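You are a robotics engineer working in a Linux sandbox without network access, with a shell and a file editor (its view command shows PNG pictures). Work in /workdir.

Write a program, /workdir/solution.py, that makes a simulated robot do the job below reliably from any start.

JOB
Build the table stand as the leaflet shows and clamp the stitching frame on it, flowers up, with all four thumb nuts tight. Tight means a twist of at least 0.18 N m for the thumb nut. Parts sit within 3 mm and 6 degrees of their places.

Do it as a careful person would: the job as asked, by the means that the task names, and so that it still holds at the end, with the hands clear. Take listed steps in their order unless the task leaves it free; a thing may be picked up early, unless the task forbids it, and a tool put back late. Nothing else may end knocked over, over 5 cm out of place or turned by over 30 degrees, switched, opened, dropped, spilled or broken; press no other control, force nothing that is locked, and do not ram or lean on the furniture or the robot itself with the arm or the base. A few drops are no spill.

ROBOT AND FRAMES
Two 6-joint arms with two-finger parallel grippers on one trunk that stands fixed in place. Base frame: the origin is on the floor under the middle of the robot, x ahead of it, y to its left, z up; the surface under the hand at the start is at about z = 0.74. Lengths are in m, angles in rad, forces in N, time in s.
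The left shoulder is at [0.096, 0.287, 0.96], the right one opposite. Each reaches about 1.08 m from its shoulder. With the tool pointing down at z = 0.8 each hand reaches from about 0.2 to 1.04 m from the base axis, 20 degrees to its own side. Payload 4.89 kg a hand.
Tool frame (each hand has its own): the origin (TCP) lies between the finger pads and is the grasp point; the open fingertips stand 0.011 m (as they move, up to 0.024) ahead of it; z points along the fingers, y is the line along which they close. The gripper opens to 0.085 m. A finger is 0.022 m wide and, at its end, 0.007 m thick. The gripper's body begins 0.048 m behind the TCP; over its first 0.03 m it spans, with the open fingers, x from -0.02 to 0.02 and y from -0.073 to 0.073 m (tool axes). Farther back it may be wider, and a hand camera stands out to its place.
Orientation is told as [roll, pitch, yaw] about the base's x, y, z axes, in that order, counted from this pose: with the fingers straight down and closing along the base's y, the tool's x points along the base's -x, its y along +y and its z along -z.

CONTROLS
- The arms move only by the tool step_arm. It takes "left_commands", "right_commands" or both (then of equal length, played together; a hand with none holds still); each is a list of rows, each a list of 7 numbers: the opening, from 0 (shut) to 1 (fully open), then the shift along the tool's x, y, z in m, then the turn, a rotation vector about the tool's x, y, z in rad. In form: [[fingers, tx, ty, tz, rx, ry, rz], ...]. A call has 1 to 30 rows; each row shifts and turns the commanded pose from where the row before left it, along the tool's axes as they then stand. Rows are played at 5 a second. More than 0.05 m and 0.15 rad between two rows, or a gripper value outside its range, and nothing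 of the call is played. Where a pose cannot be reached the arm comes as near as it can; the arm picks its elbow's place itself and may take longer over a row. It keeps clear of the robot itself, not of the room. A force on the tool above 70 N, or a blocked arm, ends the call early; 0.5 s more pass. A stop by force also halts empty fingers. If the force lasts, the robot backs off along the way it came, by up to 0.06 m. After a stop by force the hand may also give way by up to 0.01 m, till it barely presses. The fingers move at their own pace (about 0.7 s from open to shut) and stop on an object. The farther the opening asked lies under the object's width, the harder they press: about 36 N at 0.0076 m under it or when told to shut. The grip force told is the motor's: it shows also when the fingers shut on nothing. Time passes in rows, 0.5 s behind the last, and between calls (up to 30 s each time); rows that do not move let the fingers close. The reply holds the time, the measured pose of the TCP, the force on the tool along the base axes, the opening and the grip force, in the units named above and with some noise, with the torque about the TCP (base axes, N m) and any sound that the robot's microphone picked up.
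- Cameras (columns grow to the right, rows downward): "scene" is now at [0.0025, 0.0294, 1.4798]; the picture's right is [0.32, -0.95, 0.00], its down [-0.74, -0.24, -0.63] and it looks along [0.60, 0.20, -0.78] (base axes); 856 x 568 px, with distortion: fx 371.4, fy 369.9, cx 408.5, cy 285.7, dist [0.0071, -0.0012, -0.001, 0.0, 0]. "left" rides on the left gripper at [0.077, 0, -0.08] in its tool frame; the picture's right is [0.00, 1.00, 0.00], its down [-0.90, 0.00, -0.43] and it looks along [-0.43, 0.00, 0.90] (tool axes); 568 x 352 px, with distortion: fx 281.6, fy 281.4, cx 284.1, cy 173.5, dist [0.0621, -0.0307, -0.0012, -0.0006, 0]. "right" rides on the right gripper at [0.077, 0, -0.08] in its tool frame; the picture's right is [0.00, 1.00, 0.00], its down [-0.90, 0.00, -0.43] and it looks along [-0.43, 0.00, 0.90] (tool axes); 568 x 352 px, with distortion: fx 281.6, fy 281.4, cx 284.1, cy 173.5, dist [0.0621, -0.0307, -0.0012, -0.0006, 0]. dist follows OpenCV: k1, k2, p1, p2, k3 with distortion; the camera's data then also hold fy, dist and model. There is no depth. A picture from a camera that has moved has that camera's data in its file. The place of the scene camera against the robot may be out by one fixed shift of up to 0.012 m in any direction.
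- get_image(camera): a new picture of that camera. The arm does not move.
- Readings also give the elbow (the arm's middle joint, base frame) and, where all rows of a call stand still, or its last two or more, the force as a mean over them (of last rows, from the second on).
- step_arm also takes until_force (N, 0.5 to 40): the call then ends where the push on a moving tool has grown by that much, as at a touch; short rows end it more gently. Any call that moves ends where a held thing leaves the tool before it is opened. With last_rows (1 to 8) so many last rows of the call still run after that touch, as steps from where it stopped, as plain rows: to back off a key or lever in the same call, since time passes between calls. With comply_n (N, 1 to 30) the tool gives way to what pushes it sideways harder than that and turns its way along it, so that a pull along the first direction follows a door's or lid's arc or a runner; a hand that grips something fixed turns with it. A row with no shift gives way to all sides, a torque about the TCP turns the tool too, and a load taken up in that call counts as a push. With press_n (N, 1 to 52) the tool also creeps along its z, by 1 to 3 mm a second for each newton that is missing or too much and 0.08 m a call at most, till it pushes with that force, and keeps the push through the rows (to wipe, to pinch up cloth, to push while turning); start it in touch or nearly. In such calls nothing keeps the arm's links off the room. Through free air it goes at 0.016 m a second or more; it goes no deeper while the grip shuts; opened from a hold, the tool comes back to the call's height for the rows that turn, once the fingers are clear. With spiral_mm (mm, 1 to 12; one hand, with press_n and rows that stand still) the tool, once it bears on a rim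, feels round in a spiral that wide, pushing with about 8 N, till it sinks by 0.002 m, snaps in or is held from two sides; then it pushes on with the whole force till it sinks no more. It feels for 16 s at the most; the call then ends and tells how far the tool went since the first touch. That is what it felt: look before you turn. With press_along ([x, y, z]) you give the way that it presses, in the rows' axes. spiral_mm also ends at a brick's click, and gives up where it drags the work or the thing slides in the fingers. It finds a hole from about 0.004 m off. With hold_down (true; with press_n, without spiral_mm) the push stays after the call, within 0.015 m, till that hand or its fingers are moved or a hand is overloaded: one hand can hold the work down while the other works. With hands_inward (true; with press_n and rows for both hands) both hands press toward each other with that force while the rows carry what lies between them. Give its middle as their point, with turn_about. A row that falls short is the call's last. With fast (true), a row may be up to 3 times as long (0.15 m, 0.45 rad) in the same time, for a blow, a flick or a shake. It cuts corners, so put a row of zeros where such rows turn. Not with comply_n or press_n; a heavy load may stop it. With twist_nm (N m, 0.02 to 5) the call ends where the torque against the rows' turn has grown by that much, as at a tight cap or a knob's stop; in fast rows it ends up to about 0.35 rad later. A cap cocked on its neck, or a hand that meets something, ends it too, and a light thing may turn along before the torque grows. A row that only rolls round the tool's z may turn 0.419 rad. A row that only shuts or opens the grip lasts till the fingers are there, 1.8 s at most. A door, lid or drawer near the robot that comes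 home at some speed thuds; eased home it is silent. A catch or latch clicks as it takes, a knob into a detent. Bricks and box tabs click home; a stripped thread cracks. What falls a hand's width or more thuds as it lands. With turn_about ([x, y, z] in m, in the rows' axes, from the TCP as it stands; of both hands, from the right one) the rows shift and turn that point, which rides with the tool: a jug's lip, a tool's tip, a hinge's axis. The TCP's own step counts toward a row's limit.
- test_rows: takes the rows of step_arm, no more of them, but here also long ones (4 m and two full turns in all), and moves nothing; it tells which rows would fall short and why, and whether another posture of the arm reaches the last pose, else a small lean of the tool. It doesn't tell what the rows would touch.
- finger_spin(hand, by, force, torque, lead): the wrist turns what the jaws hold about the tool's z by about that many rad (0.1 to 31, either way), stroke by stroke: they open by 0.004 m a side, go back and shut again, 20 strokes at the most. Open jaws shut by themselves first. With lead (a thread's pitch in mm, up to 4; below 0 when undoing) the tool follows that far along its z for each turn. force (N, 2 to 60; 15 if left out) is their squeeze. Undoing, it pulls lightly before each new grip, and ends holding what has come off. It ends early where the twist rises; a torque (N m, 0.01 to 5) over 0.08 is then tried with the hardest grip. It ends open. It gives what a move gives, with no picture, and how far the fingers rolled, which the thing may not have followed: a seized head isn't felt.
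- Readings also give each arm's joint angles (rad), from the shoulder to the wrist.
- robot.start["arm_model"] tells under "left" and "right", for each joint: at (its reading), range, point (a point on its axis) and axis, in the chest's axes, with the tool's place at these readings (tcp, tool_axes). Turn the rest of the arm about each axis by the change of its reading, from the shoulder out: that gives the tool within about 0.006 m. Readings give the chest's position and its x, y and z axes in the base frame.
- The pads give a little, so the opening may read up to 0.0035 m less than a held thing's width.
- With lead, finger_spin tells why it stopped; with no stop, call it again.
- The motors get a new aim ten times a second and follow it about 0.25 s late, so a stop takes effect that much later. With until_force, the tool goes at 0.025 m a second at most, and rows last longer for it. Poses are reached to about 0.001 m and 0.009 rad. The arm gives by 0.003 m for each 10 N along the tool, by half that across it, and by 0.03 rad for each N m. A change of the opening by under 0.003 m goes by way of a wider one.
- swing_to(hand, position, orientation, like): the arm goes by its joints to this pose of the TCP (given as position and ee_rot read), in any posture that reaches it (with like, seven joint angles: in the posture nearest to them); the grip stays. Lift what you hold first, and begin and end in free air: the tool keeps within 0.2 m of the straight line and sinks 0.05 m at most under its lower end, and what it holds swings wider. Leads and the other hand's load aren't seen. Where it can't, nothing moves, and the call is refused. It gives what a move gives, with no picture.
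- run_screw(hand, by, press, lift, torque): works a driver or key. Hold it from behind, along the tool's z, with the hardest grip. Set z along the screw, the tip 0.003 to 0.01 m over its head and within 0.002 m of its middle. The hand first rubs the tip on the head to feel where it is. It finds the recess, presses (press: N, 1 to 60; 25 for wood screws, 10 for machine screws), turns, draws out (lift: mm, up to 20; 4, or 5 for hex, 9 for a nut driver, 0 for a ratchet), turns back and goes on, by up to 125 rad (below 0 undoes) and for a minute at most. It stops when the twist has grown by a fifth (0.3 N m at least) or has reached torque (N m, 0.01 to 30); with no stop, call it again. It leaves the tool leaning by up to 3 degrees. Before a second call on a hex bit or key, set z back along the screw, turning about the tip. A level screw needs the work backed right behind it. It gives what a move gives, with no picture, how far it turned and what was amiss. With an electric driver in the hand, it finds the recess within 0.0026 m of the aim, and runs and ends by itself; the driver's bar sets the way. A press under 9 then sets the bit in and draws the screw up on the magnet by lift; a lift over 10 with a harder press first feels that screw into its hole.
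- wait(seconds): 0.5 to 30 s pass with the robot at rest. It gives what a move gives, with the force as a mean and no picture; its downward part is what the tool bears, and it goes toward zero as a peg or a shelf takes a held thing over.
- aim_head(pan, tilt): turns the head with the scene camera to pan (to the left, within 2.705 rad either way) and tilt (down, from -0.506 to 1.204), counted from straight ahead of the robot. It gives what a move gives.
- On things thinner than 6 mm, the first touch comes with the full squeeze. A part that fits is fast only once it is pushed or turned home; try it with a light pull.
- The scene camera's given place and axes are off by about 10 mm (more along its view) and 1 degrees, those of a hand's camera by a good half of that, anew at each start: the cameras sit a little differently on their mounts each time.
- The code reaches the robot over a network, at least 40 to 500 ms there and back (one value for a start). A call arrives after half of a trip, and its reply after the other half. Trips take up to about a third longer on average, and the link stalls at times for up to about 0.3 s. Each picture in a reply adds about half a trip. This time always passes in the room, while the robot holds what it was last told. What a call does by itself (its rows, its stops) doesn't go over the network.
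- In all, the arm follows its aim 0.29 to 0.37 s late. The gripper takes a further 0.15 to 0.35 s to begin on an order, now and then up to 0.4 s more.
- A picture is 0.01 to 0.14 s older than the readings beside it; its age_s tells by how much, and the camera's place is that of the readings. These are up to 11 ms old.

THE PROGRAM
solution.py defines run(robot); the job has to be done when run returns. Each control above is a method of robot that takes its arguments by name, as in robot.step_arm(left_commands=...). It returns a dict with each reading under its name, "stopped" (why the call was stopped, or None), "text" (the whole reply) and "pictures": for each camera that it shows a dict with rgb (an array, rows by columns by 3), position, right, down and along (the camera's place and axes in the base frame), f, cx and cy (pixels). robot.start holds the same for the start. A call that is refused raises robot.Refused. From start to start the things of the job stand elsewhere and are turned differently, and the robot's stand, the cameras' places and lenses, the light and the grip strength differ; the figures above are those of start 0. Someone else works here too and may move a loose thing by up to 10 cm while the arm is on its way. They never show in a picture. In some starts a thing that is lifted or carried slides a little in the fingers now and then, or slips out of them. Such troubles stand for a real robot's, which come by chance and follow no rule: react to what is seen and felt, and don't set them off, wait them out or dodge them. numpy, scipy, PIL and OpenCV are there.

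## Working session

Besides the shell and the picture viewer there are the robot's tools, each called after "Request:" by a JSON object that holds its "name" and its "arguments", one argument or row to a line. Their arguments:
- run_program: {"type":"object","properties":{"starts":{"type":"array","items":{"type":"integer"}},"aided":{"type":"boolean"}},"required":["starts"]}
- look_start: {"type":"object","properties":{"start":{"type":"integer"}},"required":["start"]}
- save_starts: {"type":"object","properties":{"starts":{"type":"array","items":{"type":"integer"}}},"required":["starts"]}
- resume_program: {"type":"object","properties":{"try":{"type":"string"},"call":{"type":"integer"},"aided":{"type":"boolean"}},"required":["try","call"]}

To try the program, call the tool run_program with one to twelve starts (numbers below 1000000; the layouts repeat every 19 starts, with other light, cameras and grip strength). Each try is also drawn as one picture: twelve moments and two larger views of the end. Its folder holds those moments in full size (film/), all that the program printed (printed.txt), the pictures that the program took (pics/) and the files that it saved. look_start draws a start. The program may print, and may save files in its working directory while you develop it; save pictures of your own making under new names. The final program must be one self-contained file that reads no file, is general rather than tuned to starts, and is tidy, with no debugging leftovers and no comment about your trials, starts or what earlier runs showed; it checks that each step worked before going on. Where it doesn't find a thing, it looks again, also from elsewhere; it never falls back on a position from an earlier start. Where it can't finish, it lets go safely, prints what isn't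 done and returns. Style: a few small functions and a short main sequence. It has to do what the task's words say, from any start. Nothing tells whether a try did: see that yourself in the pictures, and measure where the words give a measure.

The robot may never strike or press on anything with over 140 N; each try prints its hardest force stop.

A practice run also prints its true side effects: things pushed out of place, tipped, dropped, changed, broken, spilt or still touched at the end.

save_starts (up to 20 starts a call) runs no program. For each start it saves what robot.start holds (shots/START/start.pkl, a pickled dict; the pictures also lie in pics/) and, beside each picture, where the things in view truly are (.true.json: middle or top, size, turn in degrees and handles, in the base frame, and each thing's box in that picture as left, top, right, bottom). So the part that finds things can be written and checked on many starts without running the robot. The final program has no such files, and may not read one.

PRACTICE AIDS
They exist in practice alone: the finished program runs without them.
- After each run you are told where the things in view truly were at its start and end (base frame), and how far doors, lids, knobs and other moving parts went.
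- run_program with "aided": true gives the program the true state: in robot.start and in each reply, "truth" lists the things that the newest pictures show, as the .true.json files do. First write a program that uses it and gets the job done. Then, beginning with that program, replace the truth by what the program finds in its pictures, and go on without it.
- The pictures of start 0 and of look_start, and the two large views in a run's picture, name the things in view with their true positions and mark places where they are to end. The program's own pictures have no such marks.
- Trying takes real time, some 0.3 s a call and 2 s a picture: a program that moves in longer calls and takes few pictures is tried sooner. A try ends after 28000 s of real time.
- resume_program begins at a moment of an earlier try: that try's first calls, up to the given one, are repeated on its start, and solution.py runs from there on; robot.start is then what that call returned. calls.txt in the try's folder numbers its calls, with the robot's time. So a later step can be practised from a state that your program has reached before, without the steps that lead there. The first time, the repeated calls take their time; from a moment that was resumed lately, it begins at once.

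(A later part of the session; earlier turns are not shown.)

```bash
cd /workdir && cat src/a_geometry.py src/d_arm.py src/e_plan.py
```

```text
import collections
import contextlib
import functools
import itertools

import cv2
import numpy as np
from scipy.spatial.transform import Rotation

inv, norm = np.linalg.inv, np.linalg.norm
UP = np.array([0.0, 0.0, 1.0])
TABLE = 0.74


# ---------------------------------------------------------------- poses

def pose(place=(0, 0, 0), turn=(0, 0, 0)):
    """4 x 4 matrix of a place (m) and a rotation vector (rad)."""
    T = np.eye(4)
    T[:3, :3], T[:3, 3] = Rotation.from_rotvec(turn).as_matrix(), place
    return T


def mm(x=0, y=0, z=0, yaw=0):
    """Pose from millimetres and degrees about z."""
    return pose(np.array([x, y, z]) / 1000, UP * np.radians(yaw))


def turn_of(T):
    return Rotation.from_matrix(T[:3, :3]).as_rotvec()


def carry(T, points):
    """Points carried by one pose or by a stack of poses."""
    return points @ np.swapaxes(T[..., :3, :3], -1, -2) + T[..., None, :3, 3]


def shifted(T, by):
    T = T.copy()
    T[..., :3, 3] += by
    return T


def unit(v):
    return v / (norm(v, axis=-1, keepdims=True) + 1e-12)


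def wrap(angle):
    return (angle + np.pi) % (2 * np.pi) - np.pi


def cross(a, b):
    return a[..., [1, 2, 0]] * b[..., [2, 0, 1]] - a[..., [2, 0, 1]] * b[..., [1, 2, 0]]


def level(heading):
    return np.cos(np.subtract.outer(heading, (0, np.pi / 2, 0))) * (1, 1, 0)


def lean_of(T):
    """How far the z axis is from plumb."""
    return np.arccos(np.minimum(abs(T[..., 2, 2]), 1))


def is_close(A, B):
    return norm((A - B)[:3, 3]) < 0.05 and norm(turn_of(inv(A) @ B)) < 0.15


def best(entries):
    """Of tuples that begin with a score, the one with the highest."""
    return max(entries, key=lambda entry: entry[0])


DOWN = pose(turn=(0, np.pi, 0))


# ---------------------------------------------------------------- arms

class Setback(Exception):
    """A step did not work."""


class Arm:
    """One arm: its readings, the pose last asked of it, and what it holds."""

    def __init__(self, robot, side):
        self.robot, self.side, self.sign = robot, side, 1 if side == 'left' else -1
        self.foot = np.add(robot.start['chest position'], robot.start['arm_model'][side]['point'][0])
        self.bias = robot.start[f'{side}_position'] - (camera_pose(robot.start['pictures'][side]) @ inv(MOUNT))[:3, 3]
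        self.note(robot.start)
        self.aim, self.doubt, self.opening, self.parked = self.tool, 0.25, 0.085, False
        self.load, self.gripped, self.troubles, self.surroundings = None, 0, [], []
        self.camera = Camera(robot.start['pictures'][side])
        self.park = pose((0.36, self.sign * 0.66, 1.08)) @ DOWN

    def note(self, reply):
        place, turn, self.force, self.torque, self.width = (
            np.array(reply[f'{self.side}_{key}']) for key in ('position', 'ee_rot', 'force', 'ft_torque', 'gripper_width'))
        self.tool, self.stopped = pose(place - self.bias, Rotation.from_euler('xyz', turn).as_rotvec()) @ DOWN, reply['stopped']
        self.time, self.reply = reply['time_s'], reply  # dev

    def call(self, control, **arguments):
        try:
            self.note(getattr(self.robot, control)(**arguments))
        except self.robot.Refused as refusal:
            raise Setback(f'{control} was refused: {refusal}') from None

    def posture(self, T):
        """For tool poses: the room to spare within the arm's reach and off the robot's base and other shoulder,
        the wrist's roll, the arm's heading, and its joints from the hand to the elbow."""
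        x, z = T[..., :3, 0], T[..., :3, 2]
        wrist = T[..., :3, 3] - 0.242 * z - self.foot
        heading = np.arctan2(wrist[..., 1], wrist[..., 0]) + self.sign * np.arcsin(0.134 / np.maximum(norm(wrist[..., :2], axis=-1), 0.14))
        left = level(heading + np.pi / 2)
        out = unit(cross(z, left))
        knee = wrist - 0.1 * out
        end = knee + self.sign * 0.134 * left
        far = norm(end, axis=-1)
        bend = np.arccos(np.clip((0.425 ** 2 + far ** 2 - 0.392 ** 2) / (2 * 0.425 * far), -1, 1))[..., None]
        elbow = 0.425 * unit(np.cos(bend) * end + np.sin(bend) * cross(end, left))
        joints = np.stack([wrist + 0.07 * z, wrist - 0.02 * z, knee - 0.02 * out, end, elbow], -2) + self.foot
        ahead, aside, high = np.moveaxis(joints[..., :4, :], -1, 0)
        clear = np.minimum(np.maximum(ahead - 0.27, high - 0.86), np.maximum(ahead - 0.31, self.sign * aside + 0.18)).min(-1)
        spare = np.min([0.817 - far, far - 0.2, 0.275 - 0.3 * abs(self.sign * (z * left).sum(-1) + 0.08), clear], 0)
        return spare, np.arctan2(-(x * cross(out, z)).sum(-1), -(x * out).sum(-1)), heading, joints

    def spare(self, T):
        spare, roll = self.posture(T)[:2]
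        return np.minimum(spare, 0.5 * (3.0 - abs(roll)))

    def between(self, start, end, step=0.048, turn=0.13):
        """Poses from start to end on a straight line, with the wrist never rolling through its limit."""
        ends = []
        for T in (start, end):
            axis = np.cross(-UP, T[:3, 2])
            lean = unit(axis) * np.arctan2(norm(axis), -T[2, 2])
            about = sum(self.posture(T)[1:3])
            ends.append(np.r_[T[:3, 3], lean[:2], about + wrap(turn_of(pose(turn=-lean) @ T @ DOWN)[2] - about)])
        way = ends[1] - ends[0]
        count = int(max(norm(way[:3]) / step, (norm(way[3:5]) + abs(way[5])) / turn)) + 1
        return [pose(c[:3], (*c[3:5], 0)) @ pose(turn=UP * c[5]) @ DOWN for c in np.linspace(*ends, count + 1)[1:]]

    def play(self, poses, **options):
        """Send the tool through these poses; False if the move was stopped."""
        for k in range(0, len(poses), 30):
            rows = []
            for T in poses[k:k + 30]:
                step, self.aim = inv(self.aim) @ T, T
                rows.append(np.round([self.opening / 0.085, *step[:3, 3], *turn_of(step)], 7).tolist())
            self.call('step_arm', **{f'{self.side}_commands': rows}, **options)
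            dev_trace(self, poses[k:k + 30], options)  # dev
            if self.stopped:
                log('   stopped', self.stopped[:100], self.force, pp(self.tool), self.width)
                self.take_up()
                if self.load and not self.holds_on():
                    raise Setback(f'the {self.load.kind} slipped out')
                if 'blocked' in self.stopped:
                    raise Setback(f'the {self.side} arm is blocked')
                return False
            if norm((self.tool - self.aim)[:3, 3]) > 0.025 and 'press_n' not in options:
                self.take_up()
                raise Setback(f'the {self.side} arm fell short')
        return True

    def holds_on(self):
        return min(0.6 * self.gripped, 0.003) < self.width < self.gripped + 0.004

    def take_up(self):
        """After a stop or a move that the robot steered, the aim is where the tool is, less what the arm gives."""
        self.aim = shifted(self.tool, -0.00015 * (self.force + self.tool[:3, 2] * (self.tool[:3, 2] @ self.force)))
        self.doubt = 0.25

    def settle(self):
        self.call('wait', seconds=1)
        self.take_up()

    def move(self, *targets, step=0.048, **options):
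        """Move through free air and come to rest. The longer the way, the more of the miss is taken into the aim."""
        poses = [self.aim]
        for target in targets:
            poses += self.between(poses[-1], target, step)
        self.doubt += 0.01 + (2 * norm(poses[-1][:3, 3] - poses[0][:3, 3])) ** 2
        if not self.play(poses[1:] + poses[-1:] * 2, **options):
            raise Setback(f'the {self.side} arm was stopped: {self.stopped}')
        miss, share = inv(self.aim) @ self.tool, self.doubt / (self.doubt + 0.3)
        log('      miss', (self.tool - self.aim)[:3, 3] * 1000, np.degrees(turn_of(self.tool @ inv(self.aim))), round(share, 2), level=2)
        if norm(miss[:3, 3]) > 0.004 or norm(turn_of(miss)) > 0.012:
            self.take_up()
        else:
            self.aim, self.doubt = self.aim @ pose(miss[:3, 3] * share), self.doubt * (1 - share)

    def grip(self, opening):
        self.opening = opening
        self.play([self.aim])

    def look(self, masked=None):
        view = View(self.robot.get_image(camera=self.side)['pictures'][self.side], self.camera, float(self.width), masked)
        log('      mount', pp(inv(self.tool) @ view.tool, 2), level=2)
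        dev_view(view, self.side)  # dev
        return view

    def looking(self, eye, target, heading=0.0):
        """The tool pose from which the camera looks at the target."""
        along = unit(np.subtract(target, eye))
        right = unit(np.cross(level(heading), along))
        T = pose(eye)
        T[:3, :3] = np.c_[right, np.cross(along, right), along]
        return T @ inv(MOUNT)

    def room(self, poses, openings, things, enough, least):
        """How far hand and arm keep from the table and the things at these tool poses; no closer look below `least`."""
        joints = self.posture(poses)[3]
        links, gap = np.linspace(joints[:, :-1], joints[:, 1:], 7), enough
        for points, radius in ((links[:, :, :2].reshape(-1, 3), 0.057), (links[:, :, 2:].reshape(-1, 3), 0.075)):
            gaps = [thing.gap_from(points, radius + enough) for thing in [*things, *self.surroundings]]
            gap = min(gap, min([points[:, 2].min() - TABLE, *gaps]) - radius)
        for T, opening in zip(poses, openings):
            if gap < least:
                break
            hand = Thing('hand', T, gripper(round(opening * 1000)))
            gap = min(gap, hand.low[2] - TABLE + 0.001, *(hand.gap_to(thing, gap) for thing in things))
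        return gap

    def carried(self, T):
        """What the hand holds, as it would stand at this tool pose."""
        return Thing(self.load.kind, T @ self.load.T)

    def keeps_off(self, poses, things, gap, slide=0):
        """Whether arm, hand and load keep this far from the things at these poses, also if the load slides down."""
        loads = (self.carried(shifted(T, -slide * UP)) for T in poses if self.load)
        return (self.room(poses, itertools.repeat(max(self.width, self.opening)), things, gap + 0.001, gap) > gap
                and all(load.gap_to(thing, gap + 0.001) > gap for load in loads for thing in things))

    def is_free(self, poses, things):
        """Whether the arm can pass these poses, well above the table and clear of the things."""
        lowest = min([poses[:, 2, 3].min() - 0.03] + [self.carried(T).low[2] - 0.02 for T in poses if self.load])
        return (lowest > TABLE + 0.04 and self.posture(poses)[0].min() > min(self.posture(poses[0])[0], 0) - 0.005
                and self.keeps_off(poses, things, 0.012, 0.02))

    def leant(self, T):
        """The pose, with the fingers leant away from the shoulder as far as it takes to be within reach."""
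        axis, place = unit(np.cross(T[:3, 3] - self.foot, UP)), pose(T[:3, 3])
        poses = (place @ pose(turn=axis * angle) @ inv(place) @ T for angle in np.arange(0, 0.6, 0.05))
        return next((S for S in poses if self.posture(S)[0] > 0.012), T)

    def travel(self, target, things):
        """Go up, across and down to the target, no higher than the things on the way ask for; if need be by a detour."""
        lowest = min(self.aim[2, 3], target[2, 3])
        for detour, height in itertools.product(([], [pose((0.62, 0.2 * self.sign, 0)) @ DOWN]), np.arange(lowest, 1.25, 0.02)):
            stops = [self.leant(shifted(T, UP * (height - T[2, 3]))) if height > T[2, 3] else T for T in (self.aim, *detour, target)]
            way = np.array(sum((self.between(*ends, 0.02, 0.15) for ends in itertools.pairwise(stops)), stops[:1]))
            if self.is_free(way, things):
                log('   travel', self.side, round(height, 3), 'spare', self.posture(way)[0].min().round(3), 'detour' * len(detour), level=2)
                return self.move(*(stops if height > lowest else stops[1:-1]), target)
        raise Setback(f'no free way for the {self.side} arm')


# ---------------------------------------------------------------- choosing grips

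# A grip: its point (mm), the axis it closes along, the width there, how far the fingertips reach past the point,
# how far the hand is set towards the camera's side so that the part's end shows, and what speaks against it.
Grip = collections.namedtuple('Grip', 'point axis width bite offset cost', defaults=[0, 0])
# A part: how deep it goes in (mm), how many turns of it are alike, what it goes on, its grips,
# and the ways it can lie (roll and pitch in degrees), the most upright first.
Part = collections.namedtuple('Part', 'depth turns base grips rests')
PARTS = {
    'dish': Part(6, 2, 'board', [Grip((0, 0, 18), 1, 41.9, 7)] + [Grip((38.3 * s, 0, 19), 0, 3, 7, cost=0.6) for s in BOTH] +
                 [Grip((0, 19.5 * s, 19), 1, 3, 7, cost=0.6) for s in BOTH], [(0, 0), (90, 0), (0, 90), (180, 0)]),
    'pincushion': Part(13, 24, 'board', [Grip((0, 0, 24), 0, 40, 5.5)], [(0, 0), (45.4, 0), (90, 0), (122, 0), (180, 0)]),
    'leg': Part(15, 4, 'board', [Grip((0, 0, z), k, 24, 14, 0, z < 90) for z in (93, 55) for k in (0, 1)] +
                [Grip((0, 0, 125), k, 6, 7, cost=1.5) for k in (0, 1)], [(0, 0), (90, 0)]),
    'side bar': Part(43, 1, 'leg', [Grip((0, y, 8), 0, 39, 5, 15, abs(y) / 50) for y in (0, -45, 45)] +
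                     [Grip((15, 0, 9.7), 2, 19.4, 5), Grip((-14, 0, 6), 2, 12, 6)],
                     [(0, 0), (0, 45), (0, -45), (0, 90), (0, -90), (90, 0), (-90, 0), (180, -6.2)]),
    'frame': Part(8, 1, 'side bar', [Grip((0, 67 * y, 9), 1, 16, 4, 40) for y in BOTH], [(0, 0)]),
    'toe clamp': Part(27, 1, 'leg', [Grip((0, 9, 11), 0, 24, 6), Grip((0, 0, 14), 1, 46, 5, cost=0.6), Grip((0, -10, 16), 0, 24, 3.5, cost=0.9)],
                      [(0, 0), (0, 90), (0, -90), (-90, 0), (180, 0)]),
    'thumb nut': Part(7, 24, 'leg', [Grip((0, 0, 11), 0, 25.5, 6)], [(0, 0), (90, 0), (180, 0)]),
    'chart post': Part(15, 2, 'board', [Grip((0, 0, 149), 1, 14, 7), Grip((0, 0, 105), 0, 16, 7, cost=0.6)], [(90, 0)]),
    'card': Part(12, 2, 'chart post', [Grip((0, 0, 54), 1, 1.5, 10)], [(90, 0)]),
}
TALL, WIDE = ('leg', 'chart post', 'card'), ('side bar', 'frame')
TILTS = np.radians([0, 6, -6, 12, -12, 18, -18, 25, -25, 35, -35, 45, -45, 55, -55, 64, -64])
Move = collections.namedtuple('Move', 'cost arm hold width opening goal')


def resting(kind, rest, z, lean=(0, 0, 0)):
    """The pose of a part that lies so on a surface at this height, its middle over the origin."""
    T = pose(turn=lean) @ pose(turn=Rotation.from_euler('xy', rest, degrees=True).as_rotvec())
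    corners = carry(T, SHAPES[kind].corners)
    return shifted(T, (*-(T[:3, :3] @ SHAPES[kind].middle)[:2], z - corners[:, 2].min()))


def shows_tip(shape, hold):
    """Whether the hand's camera sees the lower end of a part that is held so."""
    return (shape.entries((hold @ MOUNT)[:3, 3], shape.solids[0][1][0] + 0.003 * UP).min(1) > 1).any()


def finger_axes(kind, grip, down):
    """The ways, in the part's frame, in which a tool that points about down can take this grip."""
    axes = [np.eye(3)[grip.axis]]
    if kind in ROUND:
        axes = [level(np.arctan2(down[0], -down[1]) + a) for a in np.arange(12 if abs(down[2]) > 0.95 else 1) * np.pi / 12]
    for y in (sign * axis for axis in axes for sign in BOTH if abs(axis @ down) < 0.75):
        z = unit(down - y * (down @ y))
        nearest = np.eye(3)[np.argmax(abs(z))] * np.sign(z[np.argmax(abs(z))])
        z = nearest if nearest @ z > 0.97 else z
        yield np.c_[np.cross(y, z), y, z]


@functools.lru_cache(100)
def holds(kind, down, tilt, cramped):
    """Tool poses, in the part's frame, that grip it; each with its width and its cost. Cramped ones are shallow and off centre.
    Where the table is in the way, tilted fingers grip with their lower corners."""
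    found, sine = [], np.sin(tilt)
    for grip in PARTS[kind].grips:
        most = (np.max((1000 * SHAPES[kind].corners - grip.point) @ down) - 2.5 - 11 * abs(sine)) / np.cos(tilt)
        bites = set(np.minimum((grip.bite, grip.bite - 7 * abs(sine)), max(most, 1.5)) - 3 * cramped)
        for axes, bite, aside in itertools.product(finger_axes(kind, grip, np.array(down)), bites, (-6, 6) if cramped else (0,)):
            T = pose((grip.point + axes[:, 0] * (np.multiply((1, 1, 0), grip.offset) + aside)) / 1000)
            T[:3, :3], raised = axes, max(0, bite - most) * np.cos(tilt) / (sine + 1e-9)
            hold = T @ pose(turn=(0, tilt, 0)) @ mm(raised, 0, bite - 1000 * fingertip(grip.width / 1000))
            cost = grip.cost + 0.5 * (kind in TIPS and not shows_tip(SHAPES[kind], hold))
            found += [(hold, grip.width / 1000, cost)] * int(abs(raised) < 9.5)
    return found


def backed(T, by):
    return T @ pose(-UP * by)


def alike(kind, goal):
    """The poses in which the part looks the same as at the goal."""
    return np.array([goal @ mm(yaw=360 * k / PARTS[kind].turns) for k in range(PARTS[kind].turns)])


def sits(part, T):
    """Whether the part is at this pose; a nut may be anywhere along its thread, and a card leans."""
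    shift, turn = part.middle - Thing(part.kind, T).middle, turn_of(inv(T) @ part.T)
    shift *= {'thumb nut': (1, 1, 0.4), 'card': 0.6}.get(part.kind, 1)
    return norm(shift) < 0.003 and norm(turn[:2] if part.kind in (*ROUND, 'leg') else turn) < 0.1


class Planner:
    """Finds grips and moves among things that stay where they are."""

    def __init__(self, arms, things):
        self.arms, self.things, self.strains = arms, things, {}

    def strain(self, arm, T, kind, at, width, opening):
        """What speaks against gripping or letting go of a part at a pose with the tool at T; inf if it can't be done."""
        key = arm.side, opening, *np.round(T, 3).ravel()
        if key not in self.strains:
            part, self.strains[key] = Thing(kind, at), np.inf
            poses = np.array([T, T] + [backed(T, by) for by in (0.03, 0.06, 0.1)] + [shifted(T, UP * by) for by in (0.03, 0.06, 0.1, 0.14)])
            spare = min(arm.spare(poses[:6]).min(), arm.spare(shifted(T, UP * (0.925 - part.low[2]))) + 0.02)
            if spare > 0.008 and Thing('hand', T, gripper(round(opening * 1000))).gap_to(part, 0.001) > 0.0005:
                near = [thing for thing in self.things if thing.is_near(part, 0.3)]
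                gap = arm.room(poses, [width] + [opening] * 4 + [width] * 4, near, 0.01, 0.0015)
                if gap > 0.0015:
                    self.strains[key] = 0.6 * (1 - gap / 0.01) ** 2 + 10 * max(0, 0.05 - spare) + 0.8 * lean_of(T)
                    self.strains[key] += 0.25 * sum(is_close(T, other) for other in arm.troubles)
        return self.strains[key]

    def move(self, kind, start, goals, cramped=False):
        """The easiest way to take a part from this pose to one of the goals, or None."""
        easiest, bound = None, np.inf
        steepest = 0.03 if kind == 'thumb nut' and goals[0, 2, 3] > TABLE + 0.1 else 1.15
        for tilt, arm in itertools.product(TILTS, self.arms):
            ways = holds(kind, tuple(-start[2, :3]), tilt, cramped)
            for hold, width, cost in sorted(ways, key=lambda way: (start @ way[0])[:3, 0] @ (arm.foot - start[:3, 3]) > 0):
                ends, cost = goals @ hold, cost + 0.1 * (arm.sign < 0)
                least = np.where(-ends[:, 2, 2] > np.cos(steepest), 0.8 * lean_of(ends), np.inf)
                if cost + 0.8 * lean_of(start @ hold) + least.min() >= bound:
                    continue
                narrow = self.strain(arm, start @ hold, kind, start, width, width + 0.009)
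                if cost + narrow + least.min() >= bound:
                    continue
                pick, opening = min((narrow + 0.15, width + 0.009),
                                    (self.strain(arm, start @ hold, kind, start, width, width + 0.018), width + 0.018))
                spare, roll = arm.posture(ends)[:2]
                for k in np.argsort(abs(roll)):
                    if spare[k] > 0.008 and cost + pick + least[k] < bound:
                        total = cost + pick + self.strain(arm, ends[k], kind, goals[k], width, width + 0.008)
                        if total < bound:
                            easiest, bound = Move(total, arm, hold, width, opening, goals[k]), total - 0.04
        return easiest

    def relays(self, part, spots, height, cramped):
        """Moves that lay the part at one of these spots of the table, no less upright than it is, and never on a thin peg."""
        spots = [spot for spot in spots if all(thing.gap_from(np.array([[*spot, height]]), 0.05) > 0.045 for thing in self.things)]
        for rest, spot in itertools.product(PARTS[part.kind].rests[part.kind == 'pincushion':], spots[:14]):
            lying = resting(part.kind, rest, height)
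            for yaws in np.radians([[0, 30], [60, 90], [120, 150]]) if lying[2, 2] > part.T[2, 2] - 0.3 else ():
                stops = [Thing(part.kind, pose((*spot, 0), UP * yaw) @ lying) for yaw in (*yaws, *yaws + np.pi)]
                stops = [alike(part.kind, stop.T) for stop in stops if all(stop.gap_to(thing) > 0.01 for thing in self.things)]
                if stops and (move := self.move(part.kind, part.T, np.concatenate(stops), cramped)):
                    yield move

    def relay(self, part, goals, spots, height, cramped):
        """The best move to the table from which the part can go on to one of the goals; failing that,
        one that leaves it more nearly upright, or lets it tip over onto its base; or None."""
        options = [(-np.inf, None)]
        spots = sorted(spots, key=lambda spot: norm(spot - part.middle[:2]) + norm(spot - goals[0, :2, 3]))
        for move in itertools.islice(self.relays(part, spots, height, cramped), 12):
            if onward := self.move(part.kind, move.goal, goals):
                options.append((-move.cost - 1.5 * onward.cost, move))
                if onward.cost < 0.6:
                    break
            elif move.goal[2, 2] > min(part.T[2, 2] + 0.3, 0.65):
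                upright = shifted(resting(part.kind, (0, 0), height), Thing(part.kind, move.goal).middle * (1, 1, 0))
                onward = self.move(part.kind, move.goal, np.array([upright @ mm(yaw=yaw) for yaw in range(0, 360, 30)]))
                options.append((-10 - move.cost - (onward.cost if onward else 10), move))
        return best(options)[1]

    def push(self, part, spots):
        """An arm, its tool's pose and its way, to push the part with shut fingers to where it has more room; or None."""
        def room(way):
            moved = Thing(part.kind, shifted(part.T, way))
            return sum(min(gap := moved.gap_to(thing), 10 * gap) for thing in self.things)

        ways = [0.04 * unit(np.append(spot - part.middle[:2], 0)) for spot in spots if norm(spot - part.middle[:2]) > 0.06]
        for way in sorted(ways, key=room, reverse=True)[:len(ways) // 2]:
            points = sorted(part.skin[::len(part.skin) // 40], key=lambda point: norm(np.cross(point - part.middle, way)))
            for tilt, point, turn, arm in itertools.product((0, 0.45, -0.45), points, range(4), self.arms):
                heading = np.arctan2(way[1], way[0]) + turn * np.pi / 2
                T = backed(pose(point - 0.4 * way - 0.004 * UP, UP * heading) @ pose(turn=(0, tilt, 0)) @ DOWN, fingertip(0))
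                if all(self.strain(arm, shifted(T, k * way), part.kind, shifted(part.T, k * way), 0, 0) < np.inf for k in (0, 0.5, 1)):
                    return arm, T, way


# Where the parts go, in the leaflet's order, from the middle of the board's underside; y points away from the dish.
STEPS = [
    ('dish', [mm(-40, -112, 16)]),
    ('pincushion', [mm(55, -112, 9)]),
    ('leg', [mm(x, y, 7) for x, y in POSTS]),
    ('side bar', [mm(119.5 * x, 0, 112, 90 - 90 * x) for x in BOTH]),
    ('frame', [mm(0, 0, 124)]),
    ('toe clamp', [mm(x, np.sign(y) * 86, 128, 90 - 90 * np.sign(y)) for x, y in POSTS]),
    ('thumb nut', [mm(x, y, 148) for x, y in POSTS]),
    ('chart post', [mm(0, 122, 7)]),
    ('card', [mm(0, 122, 152)]),
]
```

```bash
cd /workdir && cat src/f_bench.py src/a_log.py
```

```text
# ---------------------------------------------------------------- knowing where things are

LOOSE = {'frame': 1, 'side bar': 2, 'dish': 1, 'pincushion': 1, 'holder': 1, 'toe clamp': 4, 'thumb nut': 4}
AREA = (0.25, -0.5), (1.1, 0.85)
LEANS = [(a, b, 0) for a, b in itertools.product((0, -0.2, 0.2, -0.55, 0.55), repeat=2) if abs(a) + abs(b) < 0.6]
TOPPLES = [(a, b, 0) for a, b in itertools.product(np.arange(-5, 6) * 0.15, repeat=2) if np.hypot(a, b) < 0.8]


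class Bench:
    """The two arms and what is known of the things on the table."""

    def __init__(self, robot):
        self.arms = [Arm(robot, side) for side in ('left', 'right')]
        self.board = Thing('board', np.eye(4))
        self.all = [self.board, Thing('leaflet', np.eye(4))]
        for name, contents in RACKS.items():
            rack = Thing(name, np.eye(4))
            self.all += [rack] + [Thing(kind, seat, on=rack) for kind, seat in contents]
        self.all += [Thing(kind, np.eye(4)) for kind, count in LOOSE.items() for _ in range(count)]
        self.lost, self.spots = [thing for thing in self.all if not thing.on], []
        self.arm, self.held, self.begun = self.arms[0], None, {}

    def known(self, *without):
        """The things whose places are known, but for these and what rides on them."""
        gone = [*self.lost, *without]
        return [thing for thing in self.all if thing not in gone and thing.on not in gone and thing is not self.held]

    def mounted(self, kind, place):
        """The part of this kind that sits at this place of the stand, or None."""
        there = (self.board.T @ place)[:3, 3]
        return next((t for t in self.known() if t.on is self.board and t.kind == kind and norm(t.T[:3, 3] - there) < 0.02), None)

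    def whole(self, base):
        """A thing and what rides on it, as one."""
        riders = [(thing.shape, inv(base.T) @ thing.T) for thing in self.all if thing.on is base]
        return Thing(base.kind, base.T, joined([(base.shape, np.eye(4))] + riders) if riders else base.shape)

    def shift(self, base, T):
        change = T @ inv(base.T)
        for thing in self.all:
            if base in (thing, thing.on):
                thing.move_to(change @ thing.T)

    def lose(self, thing):
        thing.on = None
        self.lost += [thing] * (thing not in self.lost)

    def found(self, thing, T):
        self.shift(thing, T)
        self.lost.remove(thing)

    def go(self, target, arm=None):
        (arm or self.arm).travel(target, [thing for thing in self.all if thing is not self.held])

    def use(self, arm):
        """Take the other arm out of the way."""
        for other in self.arms:
            if other is not arm and not other.parked:
                self.go(other.park, other)
            other.parked = other is not arm
        self.arm = arm
        return arm

    def survey(self, arm):
        """Pictures of this arm's half of the table from high up."""
        views, rows = [], [(0.45, 0), (0.58, 0.06), (0.68, 0.15)]
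        self.use(arm).opening = 0 if arm.load else 0.085
        for y, order in zip((0.15 + 0.43 * arm.sign, 0.13 + 0.15 * arm.sign), (1, -1)):
            for x, ahead in rows[::order]:
                self.go(arm.looking((x, y, 1.15), (x + ahead, y, TABLE)))
                views.append(arm.look(arm.load))
        return views

    def circle(self, arm, point):
        """Pictures of a place from four sides."""
        views, toward = [], unit((arm.foot - point) * (1, 1, 0))
        self.use(arm).opening = 0 if arm.load else 0.085
        for turn, back in ((-1.9, 0.12), (-0.6, 0.2), (0.6, 0.06), (1.9, 0.12)):
            heading = np.arctan2(-toward[1], -toward[0]) + turn
            for k, height in itertools.product(np.arange(0, 0.4, 0.02), (1.06, 1.12, 1.18)):
                eye = point * (1, 1, 0) + k * toward - back * level(heading) + UP * height
                T = arm.looking(eye, point + 0.3 * k * toward - 0.02 * level(heading), heading)
                if arm.spare(T) > 0.02 and arm.is_free(T[None], self.known()):
                    self.go(T)
                    views.append(arm.look(arm.load))
                    break
        return views

    def find_board(self, camera, views):
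        """The bare board, as a camera shows it that is still to be corrected."""
        found = []
        for T in itertools.islice(Mosaic(views, *AREA).guesses(self.board.shape, pose(UP * TABLE), (), np.pi / 2, 3), 4):
            board = fit(Thing('board', T), views, reaches=(12, 8, 6, 4, 3), camera=camera)
            found.append((likeness(board, views), board.T))
            camera.fix = np.eye(4)
        log('  board', [(round(s, 2), pp(T)) for s, T in found])
        return best(found + [(0, None)])

    def calibrate(self, arm):
        """Survey the table, and correct the hand camera by the board's edges, seen from all sides."""
        views, first = self.survey(arm), self.board in self.lost
        for view in views:
            arm.camera.learn_tint(view)
        score, T = self.find_board(arm.camera, views) if first else (1, self.board.T)
        if score < 0.45:
            raise Setback('the board is not found')
        near, spread = self.circle(arm, T[:3, 3] + 0.011 * UP), (0.02, 0.02, 0.003 * first, 0, 0, 0.1)
        board = fit(Thing('board', T), near, spread, reaches=(16, 12, 8, 6, 4), camera=arm.camera)
        board = max((Thing('board', board.T @ mm(yaw=90 * k)) for k in range(4)), key=lambda thing: likeness(thing, near))
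        fit(board, views + near, spread, reaches=(4, 3, 2, 2, 2), camera=arm.camera)
        log('  calibrated', arm.side, pp(board.T), round(likeness(board, near), 2), pp(arm.camera.fix))
        if likeness(board, near) < 0.7:
            arm.camera.fix = np.eye(4)
            self.lose(self.board)
            raise Setback('the board is not where it was seen')
        if first:
            self.found(self.board, board.T)
        for view in views + near:
            del view.labels
        return views + near

    def rests(self, kind, dropped=False, leans=((0, 0, 0),)):
        """The ways in which a thing may lie on the table or in the holder; once dropped, also on the board or up on the stand."""
        dropped &= kind in PARTS
        ways = PARTS[kind].rests if dropped or kind == 'pincushion' else [(0, 0)]
        heights = [0, 0.022, 0.127][:1 + dropped * (1 + any(thing.kind == 'side bar' and thing.on for thing in self.all))]
        places = [*itertools.product(ways, heights, leans)] + [((0, 0), 0.007, (0, 0, 0))] * (kind == 'pincushion')
        return [resting(kind, way, self.board.T[2, 3] + height, lean) for way, height, lean in places]

    def sight(self, thing, views, spread=FLAT):
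        """How well and where the pictures show a thing near its believed pose; a card's lean in its slot is left out."""
        seen = self.whole(thing) if thing is self.board else thing
        others = self.known(thing) if thing is self.board else [other for other in self.known() if other is not thing]
        fits = []
        for lean in (0, -0.035, 0.035, -0.07, 0.07) if thing.kind == 'card' else (0,):
            score, T = best_fit(seen, [thing.T @ pose(turn=(lean, 0, 0))], views, spread, others)
            fits.append((score, T @ pose(turn=(-lean, 0, 0))))
        return best(fits)

    def recall(self, part, views, around):
        """Look for a lost part in and over the free seats that parts of its kind come from or go to.
        Around a given place, a tall part may also lean far out of its seat."""
        others, fits = self.known(), [(0.5, None, None, None)]
        seats = [(base, seat) for base in others for kind, seat in RACKS.get(base.kind, ()) if kind == part.kind]
        for base, seat in seats + [(self.board, seat) for seat in self.begun.get(part.kind, ())]:
            there = Thing(part.kind, base.T @ seat)
            if base in others and not any(other.kind == part.kind and other.overlaps(there) for other in others):
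                starts = [shifted(there.T, UP * z) @ pose(turn=(lean, 0, 0))
                          for z in np.arange(0, PARTS[part.kind].depth + 4, 5) / 1000 for lean in (0, -0.06, 0.06)]
                if around is not None and part.kind in TALL and norm((there.middle - around)[:2]) < 0.2:
                    starts += [shifted(there.T, UP * 0.015 * norm(lean)) @ pose(turn=lean) for lean in TOPPLES]
                score, T = best_fit(there, starts, best_views(there, views, others, 3), FREE, others)
                log('  recall', part.kind, base.kind, round(score, 2), pp(inv(there.T) @ T))
                fits.append((score - 30 * max(0, norm((T - there.T)[:2, 3]) - 0.002 - 0.015 * lean_of(T)), T, base, there.T))
        _, T, base, seated = best(fits)
        if base:
            self.found(part, T)
            if sits(part, seated):
                part.on = base
                part.move_to(seated)

    def seek(self, views, dropped=False, least=LIKELY, around=None):
        """Look for the lost things in these pictures; around a given place, also for parts that lean on something."""
        mosaic = Mosaic(views, *AREA)
        near = None if around is None else Mosaic(views, around[:2] - 0.26, around[:2] + 0.26)
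        for kind in dict.fromkeys(thing.kind for thing in self.all if thing in self.lost):
            for thing in [thing for thing in self.lost if thing.kind == kind and dropped]:
                self.recall(thing, views, around)
            if lost := [thing for thing in self.lost if thing.kind == kind]:
                model, others = self.whole(lost[0]), self.known()
                outline, enough = (LEAFLET_FOOT, 0.25) if kind == 'leaflet' else (SHAPES[kind], least)
                found = mosaic.search(model, outline, self.rests(kind, dropped), others, len(lost), enough)
                if near and kind in PARTS:
                    found += near.search(model, outline, self.rests(kind, True, LEANS), others, len(lost), SURE, True)
                for thing, (_, seen) in zip(lost, distinct(found, enough)):
                    self.found(thing, seen.T)
        return mosaic

    def get_to_know(self):
        """Correct both cameras, then find every thing and the places of the table where a part may be set down."""
        views = []
        for arm in self.arms:
            views += keep_trying(lambda: self.calibrate(arm), lambda: arm.settle(), 3)
        mosaic = self.seek(views)
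        self.seek(views, True, 0.5)
        self.spots = mosaic.bare_spots() + [thing.middle[:2] for thing in self.known() if thing.kind in PARTS and not thing.on]
        for arm in self.arms:
            arm.surroundings = [Thing('surroundings', pose((0.7, mosaic.right_edge(), TABLE)), SURROUNDINGS)]

    def shows(self, thing, views):
        """The pictures that should show the thing best; none if even these would show little of it."""
        others = [other for other in self.known() if other is not thing]
        near = best_views(thing, views, others, 3)
        edges = near and len(thing.shape.edges_from(thing.own(near[0].T[:3, 3])))
        return near if near and len(near[0].shown(thing, others)) > 0.25 * edges + 12 else []

    def review(self, views):
        """Drop from the known things those that these pictures should show but don't, and take up those that they clearly show."""
        for thing in sorted(self.known(), key=lambda thing: bool(thing.on)):
            if thing.on is not self.board and thing in self.known() and (near := self.shows(thing, views)):
                score, T = self.sight(thing, near)
                log('  review', thing.kind, round(score, 2), pp(inv(thing.T) @ T))
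                if score > (0.2 if thing.kind == 'leaflet' else 0.3 if thing.on else 0.42):
                    self.shift(thing, T)
                else:
                    self.lose(thing)
        self.seek(views, True, SURE)

    def look_again(self):
        """Look round the hand's place, and over the whole table if something is still missing."""
        first, place = self.arm, self.arm.tool[:3, 3] * (1, 1, 0) + UP * TABLE
        views = self.circle(first, place)
        self.review(views)
        if self.lost:
            views += [view for arm in sorted(self.arms, key=lambda arm: arm is first) for view in self.survey(arm)]
            self.review(views)
            self.seek(views, True, 0.5, place)
        self.use(first)
        if self.board in self.lost:
            raise Setback('the stand is not found')


def keep_trying(action, remedy, times):
    """Do the action; after each setback apply the remedy and do it anew."""
    for attempt in range(times):
        try:
            if attempt:
                remedy()
            return action()
        except Setback as setback:
            log('SETBACK', str(setback)[:150])
            if attempt == times - 1:
                raise
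import os, pickle, time  # dev
np.set_printoptions(precision=2, suppress=True, linewidth=200)  # dev
LOG, CALLS, STOP_AT, RESUME = [], [0, 0], None, None  # dev
def log(*a, level=1):  # dev
    if LOG: print(*a, file=LOG[0], flush=True)  # dev
def pp(T, n=1): return np.r_[T[:3, 3] * 1000, np.degrees(Rotation.from_matrix(T[:3, :3]).as_euler('xyz'))].round(n).tolist()  # dev
def tail(r): return [l for l in r['text'].split('\n') if not l.startswith(('left_', 'right_', 'chest', 'head', 'time_s'))]  # dev
class Counting:  # dev
    def __init__(s, robot): s.r, s.start, s.Refused = robot, robot.start, robot.Refused  # dev
    def __getattr__(s, name):  # dev
        def call(**k):  # dev
            r = getattr(s.r, name)(**k); CALLS[0] += 1  # dev
            if r.get('time_s', 0) > DEV.get('cap', 2600): raise RuntimeError('cap')  # dev
            if name != 'get_image' and (odd := [l for l in tail(r) if l.strip() and not l.startswith(('stopped', 'fingers rolled', 'strokes', 'hardest press', 'stops so')) and 'joints allow' not in l and 'went since' not in l]): log('   TEXT', name, odd)  # dev
            return r  # dev
        return call  # dev
def dev_start(robot):  # dev
    DEV.update(DEV.get(int(os.getcwd().split('start')[-1].split('_')[0]) if 'start' in os.getcwd() else -1, {}))  # dev
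    LOG.append(open('log.txt', 'w')); os.makedirs('st', exist_ok=True); CALLS.append(time.time())  # dev
    if RESUME: robot.start = {**pickle.load(open(os.path.dirname(RESUME) + '/start.pkl', 'rb')), 'now': robot.start}  # dev
    pickle.dump({k: v for k, v in robot.start.items() if k != 'now'}, open('st/start.pkl', 'wb'))  # dev
    return Counting(robot)  # dev
def dev_save(b, tag):  # dev
    log('==== call', CALLS[0], 'cpu', round(time.process_time()), 'real', round(time.time() - CALLS[2]))  # dev
    pickle.dump(TRACE, open('st/trace.pkl', 'wb'))  # dev
    pickle.dump(([(t.T, t.on and b.all.index(t.on), t in b.lost) for t in b.all], b.spots, [(a.aim, a.opening, a.parked, a.camera.fix, a.camera.tints) for a in b.arms], CALLS[0], b.arm.surroundings and b.arm.surroundings[0].T), open('st/%04d.pkl' % CALLS[0], 'wb'))  # dev
def dev_restore(b, path=None):  # dev
    if not (path or RESUME): return False  # dev
    things, b.spots, arms, CALLS[0], *edge = pickle.load(open(path or RESUME, 'rb')); b.lost = []  # dev
    for t, (T, on, lost, *seats) in zip(b.all, things): t.move_to(T); t.on = None if on is None else b.all[on]; b.lost += [t] * lost  # dev
    for a, s in zip(b.arms, arms):  # dev
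        a.aim, a.opening, a.parked, a.camera.fix, a.camera.tints = s; a.surroundings = [Thing('s', T, SURROUNDINGS) for T in edge if len(T)]  # dev
        if 'left_position' in a.robot.start.get('now', {}): a.note(a.robot.start['now'])  # dev
    return True  # dev
TRACE, DEV = [], {}  # dev
def dev_offset(T): return shifted(T, DEV.get('offset', 0) / 1000 * level(np.random.rand() * 7))  # dev
def dev_drop(b, seat):  # dev
    if DEV.get('drop', {}).get(b.held.kind) and (f := DEV['drop'][b.held.kind].pop(0)) >= 0:  # dev
        a = b.arm; end = shifted(b.board.T @ seat @ inv(a.load.T), UP * (PARTS[b.held.kind].depth / 1000 + .06))  # dev
        def part(*targets):  # dev
            poses = [a.aim]  # dev
            for t in targets: poses += a.between(poses[-1], t)  # dev
            k = int(len(poses) * f); poses = (poses + poses[-1:] * 5)[1:k + 5][:30]; rows = []  # dev
            for i, T in enumerate(poses): step, a.aim = inv(a.aim) @ T, T; rows.append(np.round([(a.gripped + .008) / .085 * (i >= k), *step[:3, 3], *turn_of(step)], 7).tolist())  # dev
            a.call('step_arm', **{a.side + '_commands': rows})  # dev
        a.move = part  # dev
        try: b.go(end)  # dev
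        finally: del a.move  # dev
        log('DROP', b.held.kind, pp(a.tool)); a.grip(0); raise Setback('dev drop')  # dev
def dev_truth(b):  # dev
    for t in b.arm.robot.get_image(camera='scene').get('truth', []):  # dev
        if (d := min((norm(k.middle - t['centre']) for k in b.known() if k.kind.split()[-1] in t['name']), default=1)) > .005: log('TRUTH', round(d * 1000), t)  # dev
def dev_fake(b):  # dev
    if b.held.kind in DEV.get('fake', {}): x, y, a = DEV['fake'].pop(b.held.kind); b.shift(b.board, b.board.T @ mm(x, y, 0, a)); log('FAKE')  # dev
def dev_step(arm, rows, tag='', **k):  # dev
    r = arm.robot.step_arm(**{arm.side + '_commands': rows}, **k); yaw = arm.reply[arm.side + '_ee_rot'][2]; arm.note(r)  # dev
    if tag: log('TW', tag, 'dyaw %.3f' % wrap(yaw - r[arm.side + '_ee_rot'][2]), 'M', arm.torque[2], 'F', arm.force, 'g', r[arm.side + '_finger_force'], 'w', arm.width, (r['stopped'] or '')[:50])  # dev
def dev_roll(g, a, n): return [[g / .085, 0, 0, 0, 0, 0, a]] * n  # dev
def dev_twist(arm, T):  # dev
    if not DEV.get('twist'): return  # dev
    arm.move(T @ pose(turn=UP * (arm.posture(T)[1] - 1))); o = arm.opening; dev_step(arm, dev_roll(0, 0, 1))  # dev
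    for tw in (.15, .18, .21, .24, .27, .3, .34, .38):  # dev
        dev_step(arm, dev_roll(0, 0, 5)); m = arm.torque[2]; dev_step(arm, dev_roll(0, .02, 22), 'probe %.2f from %.2f' % (tw, m), twist_nm=tw)  # dev
        if not arm.stopped: break  # dev
    dev_step(arm, dev_roll(o, 0, 1)); arm.take_up()  # dev
def dev_end(b):  # dev
    for place in STEPS[6][1] * DEV.get('retorque', 0): tighten(b, b.mounted('thumb nut', place), place)  # dev
def dev_trace(a, poses, options): TRACE.append((a.side, a.time, np.array(poses), options, a.tool, a.force, a.stopped))  # dev
FITS = []  # dev
def dev_fit(a, b, others): FITS.append((CALLS[1], a.kind, a.T, b, b, [(o.kind, o.T) for o in others])); LOG and pickle.dump(FITS, open('st/fits.pkl', 'wb'))  # dev
def dev_view(view, side):  # dev
    if LOG: CALLS[1] += 1; log('      pic', CALLS[1], 'call', CALLS[0]); pickle.dump(({**view.picture, 'side': side}, view.width), open('st/p%03d.pkl' % CALLS[1], 'wb'))  # dev
def dev_lay(b):  # dev
    for kind, rests in DEV.get('lay', []):  # dev
      try:  # dev
        part = min((t for t in b.known() if t.kind == kind), key=lambda t: abs(t.middle[0] - .55)); z = b.board.T[2, 3]  # dev
        for rest in rests:  # dev
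            P = Planner(b.arms, b.known(part)); ms = []  # dev
            for spot in sorted(b.spots, key=lambda s: norm(s - part.middle[:2])):  # dev
                stops = [Thing(kind, pose((*spot, 0), UP * y) @ resting(kind, rest, z)) for y in np.arange(12) * np.pi / 6]; stops = [alike(kind, s.T) for s in stops if all(s.gap_to(t, .06) > .04 for t in P.things)]  # dev
                for s in stops:  # dev
                    if m := P.move(kind, part.T, s) or P.move(kind, part.T, s, True):  # dev
                        nxt = rests[rests.index(rest) + 1:]  # dev
                        if not nxt or any(P.move(kind, m.goal, np.concatenate([alike(kind, pose((*spot, 0), UP * y) @ resting(kind, nxt[0], z)) for y in np.arange(12) * np.pi / 6]), c) for c in (False, True)): ms = [m]; break  # dev
                if ms: break  # dev
            if not ms: log('LAY none', kind, rest); break  # dev
            m = ms[0]; log('LAY', kind, rest, m.arm.side, pp(inv(m.hold)), pp(m.goal)); pick(b, part, m); set_down(b, m.goal); is_seen_sitting(b, part, [m.arm.look()])  # dev
        b.lose(part); b.look_again(); dev_truth(b); dev_save(b, '')  # dev
        def right():  # dev
            for _ in range(4):  # dev
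                others = [t for t in b.known() if t.kind == kind and lean_of(t.T) < .1 and t.T[2, 2] > 0]  # dev
                part = next((t for t in b.known() if t.kind == kind and t not in others), None)  # dev
                if part is None: log('RIGHT done', [t.kind for t in b.lost]); dev_truth(b); return  # dev
                P = Planner(b.arms, b.known(part)); goals = alike(kind, b.board.T @ dict(STEPS)[kind][0])  # dev
                m = P.relay(part, goals, b.spots, z, False) or P.relay(part, goals, b.spots, z, True)  # dev
                if not m: log('RIGHT none'); return  # dev
                log('RIGHT', kind, round(m.cost, 2), m.arm.side, pp(part.T), pp(inv(m.hold)), pp(m.goal)); pick(b, part, m); set_down(b, m.goal)  # dev
                if not is_seen_sitting(b, part, [m.arm.look()]): b.lose(part); b.look_again()  # dev
        if kind in ('thumb nut', 'toe clamp'): keep_trying(right, lambda: recover(b), 4)  # dev
      except Setback as e: log('LAY failed', e); recover(b)  # dev
```

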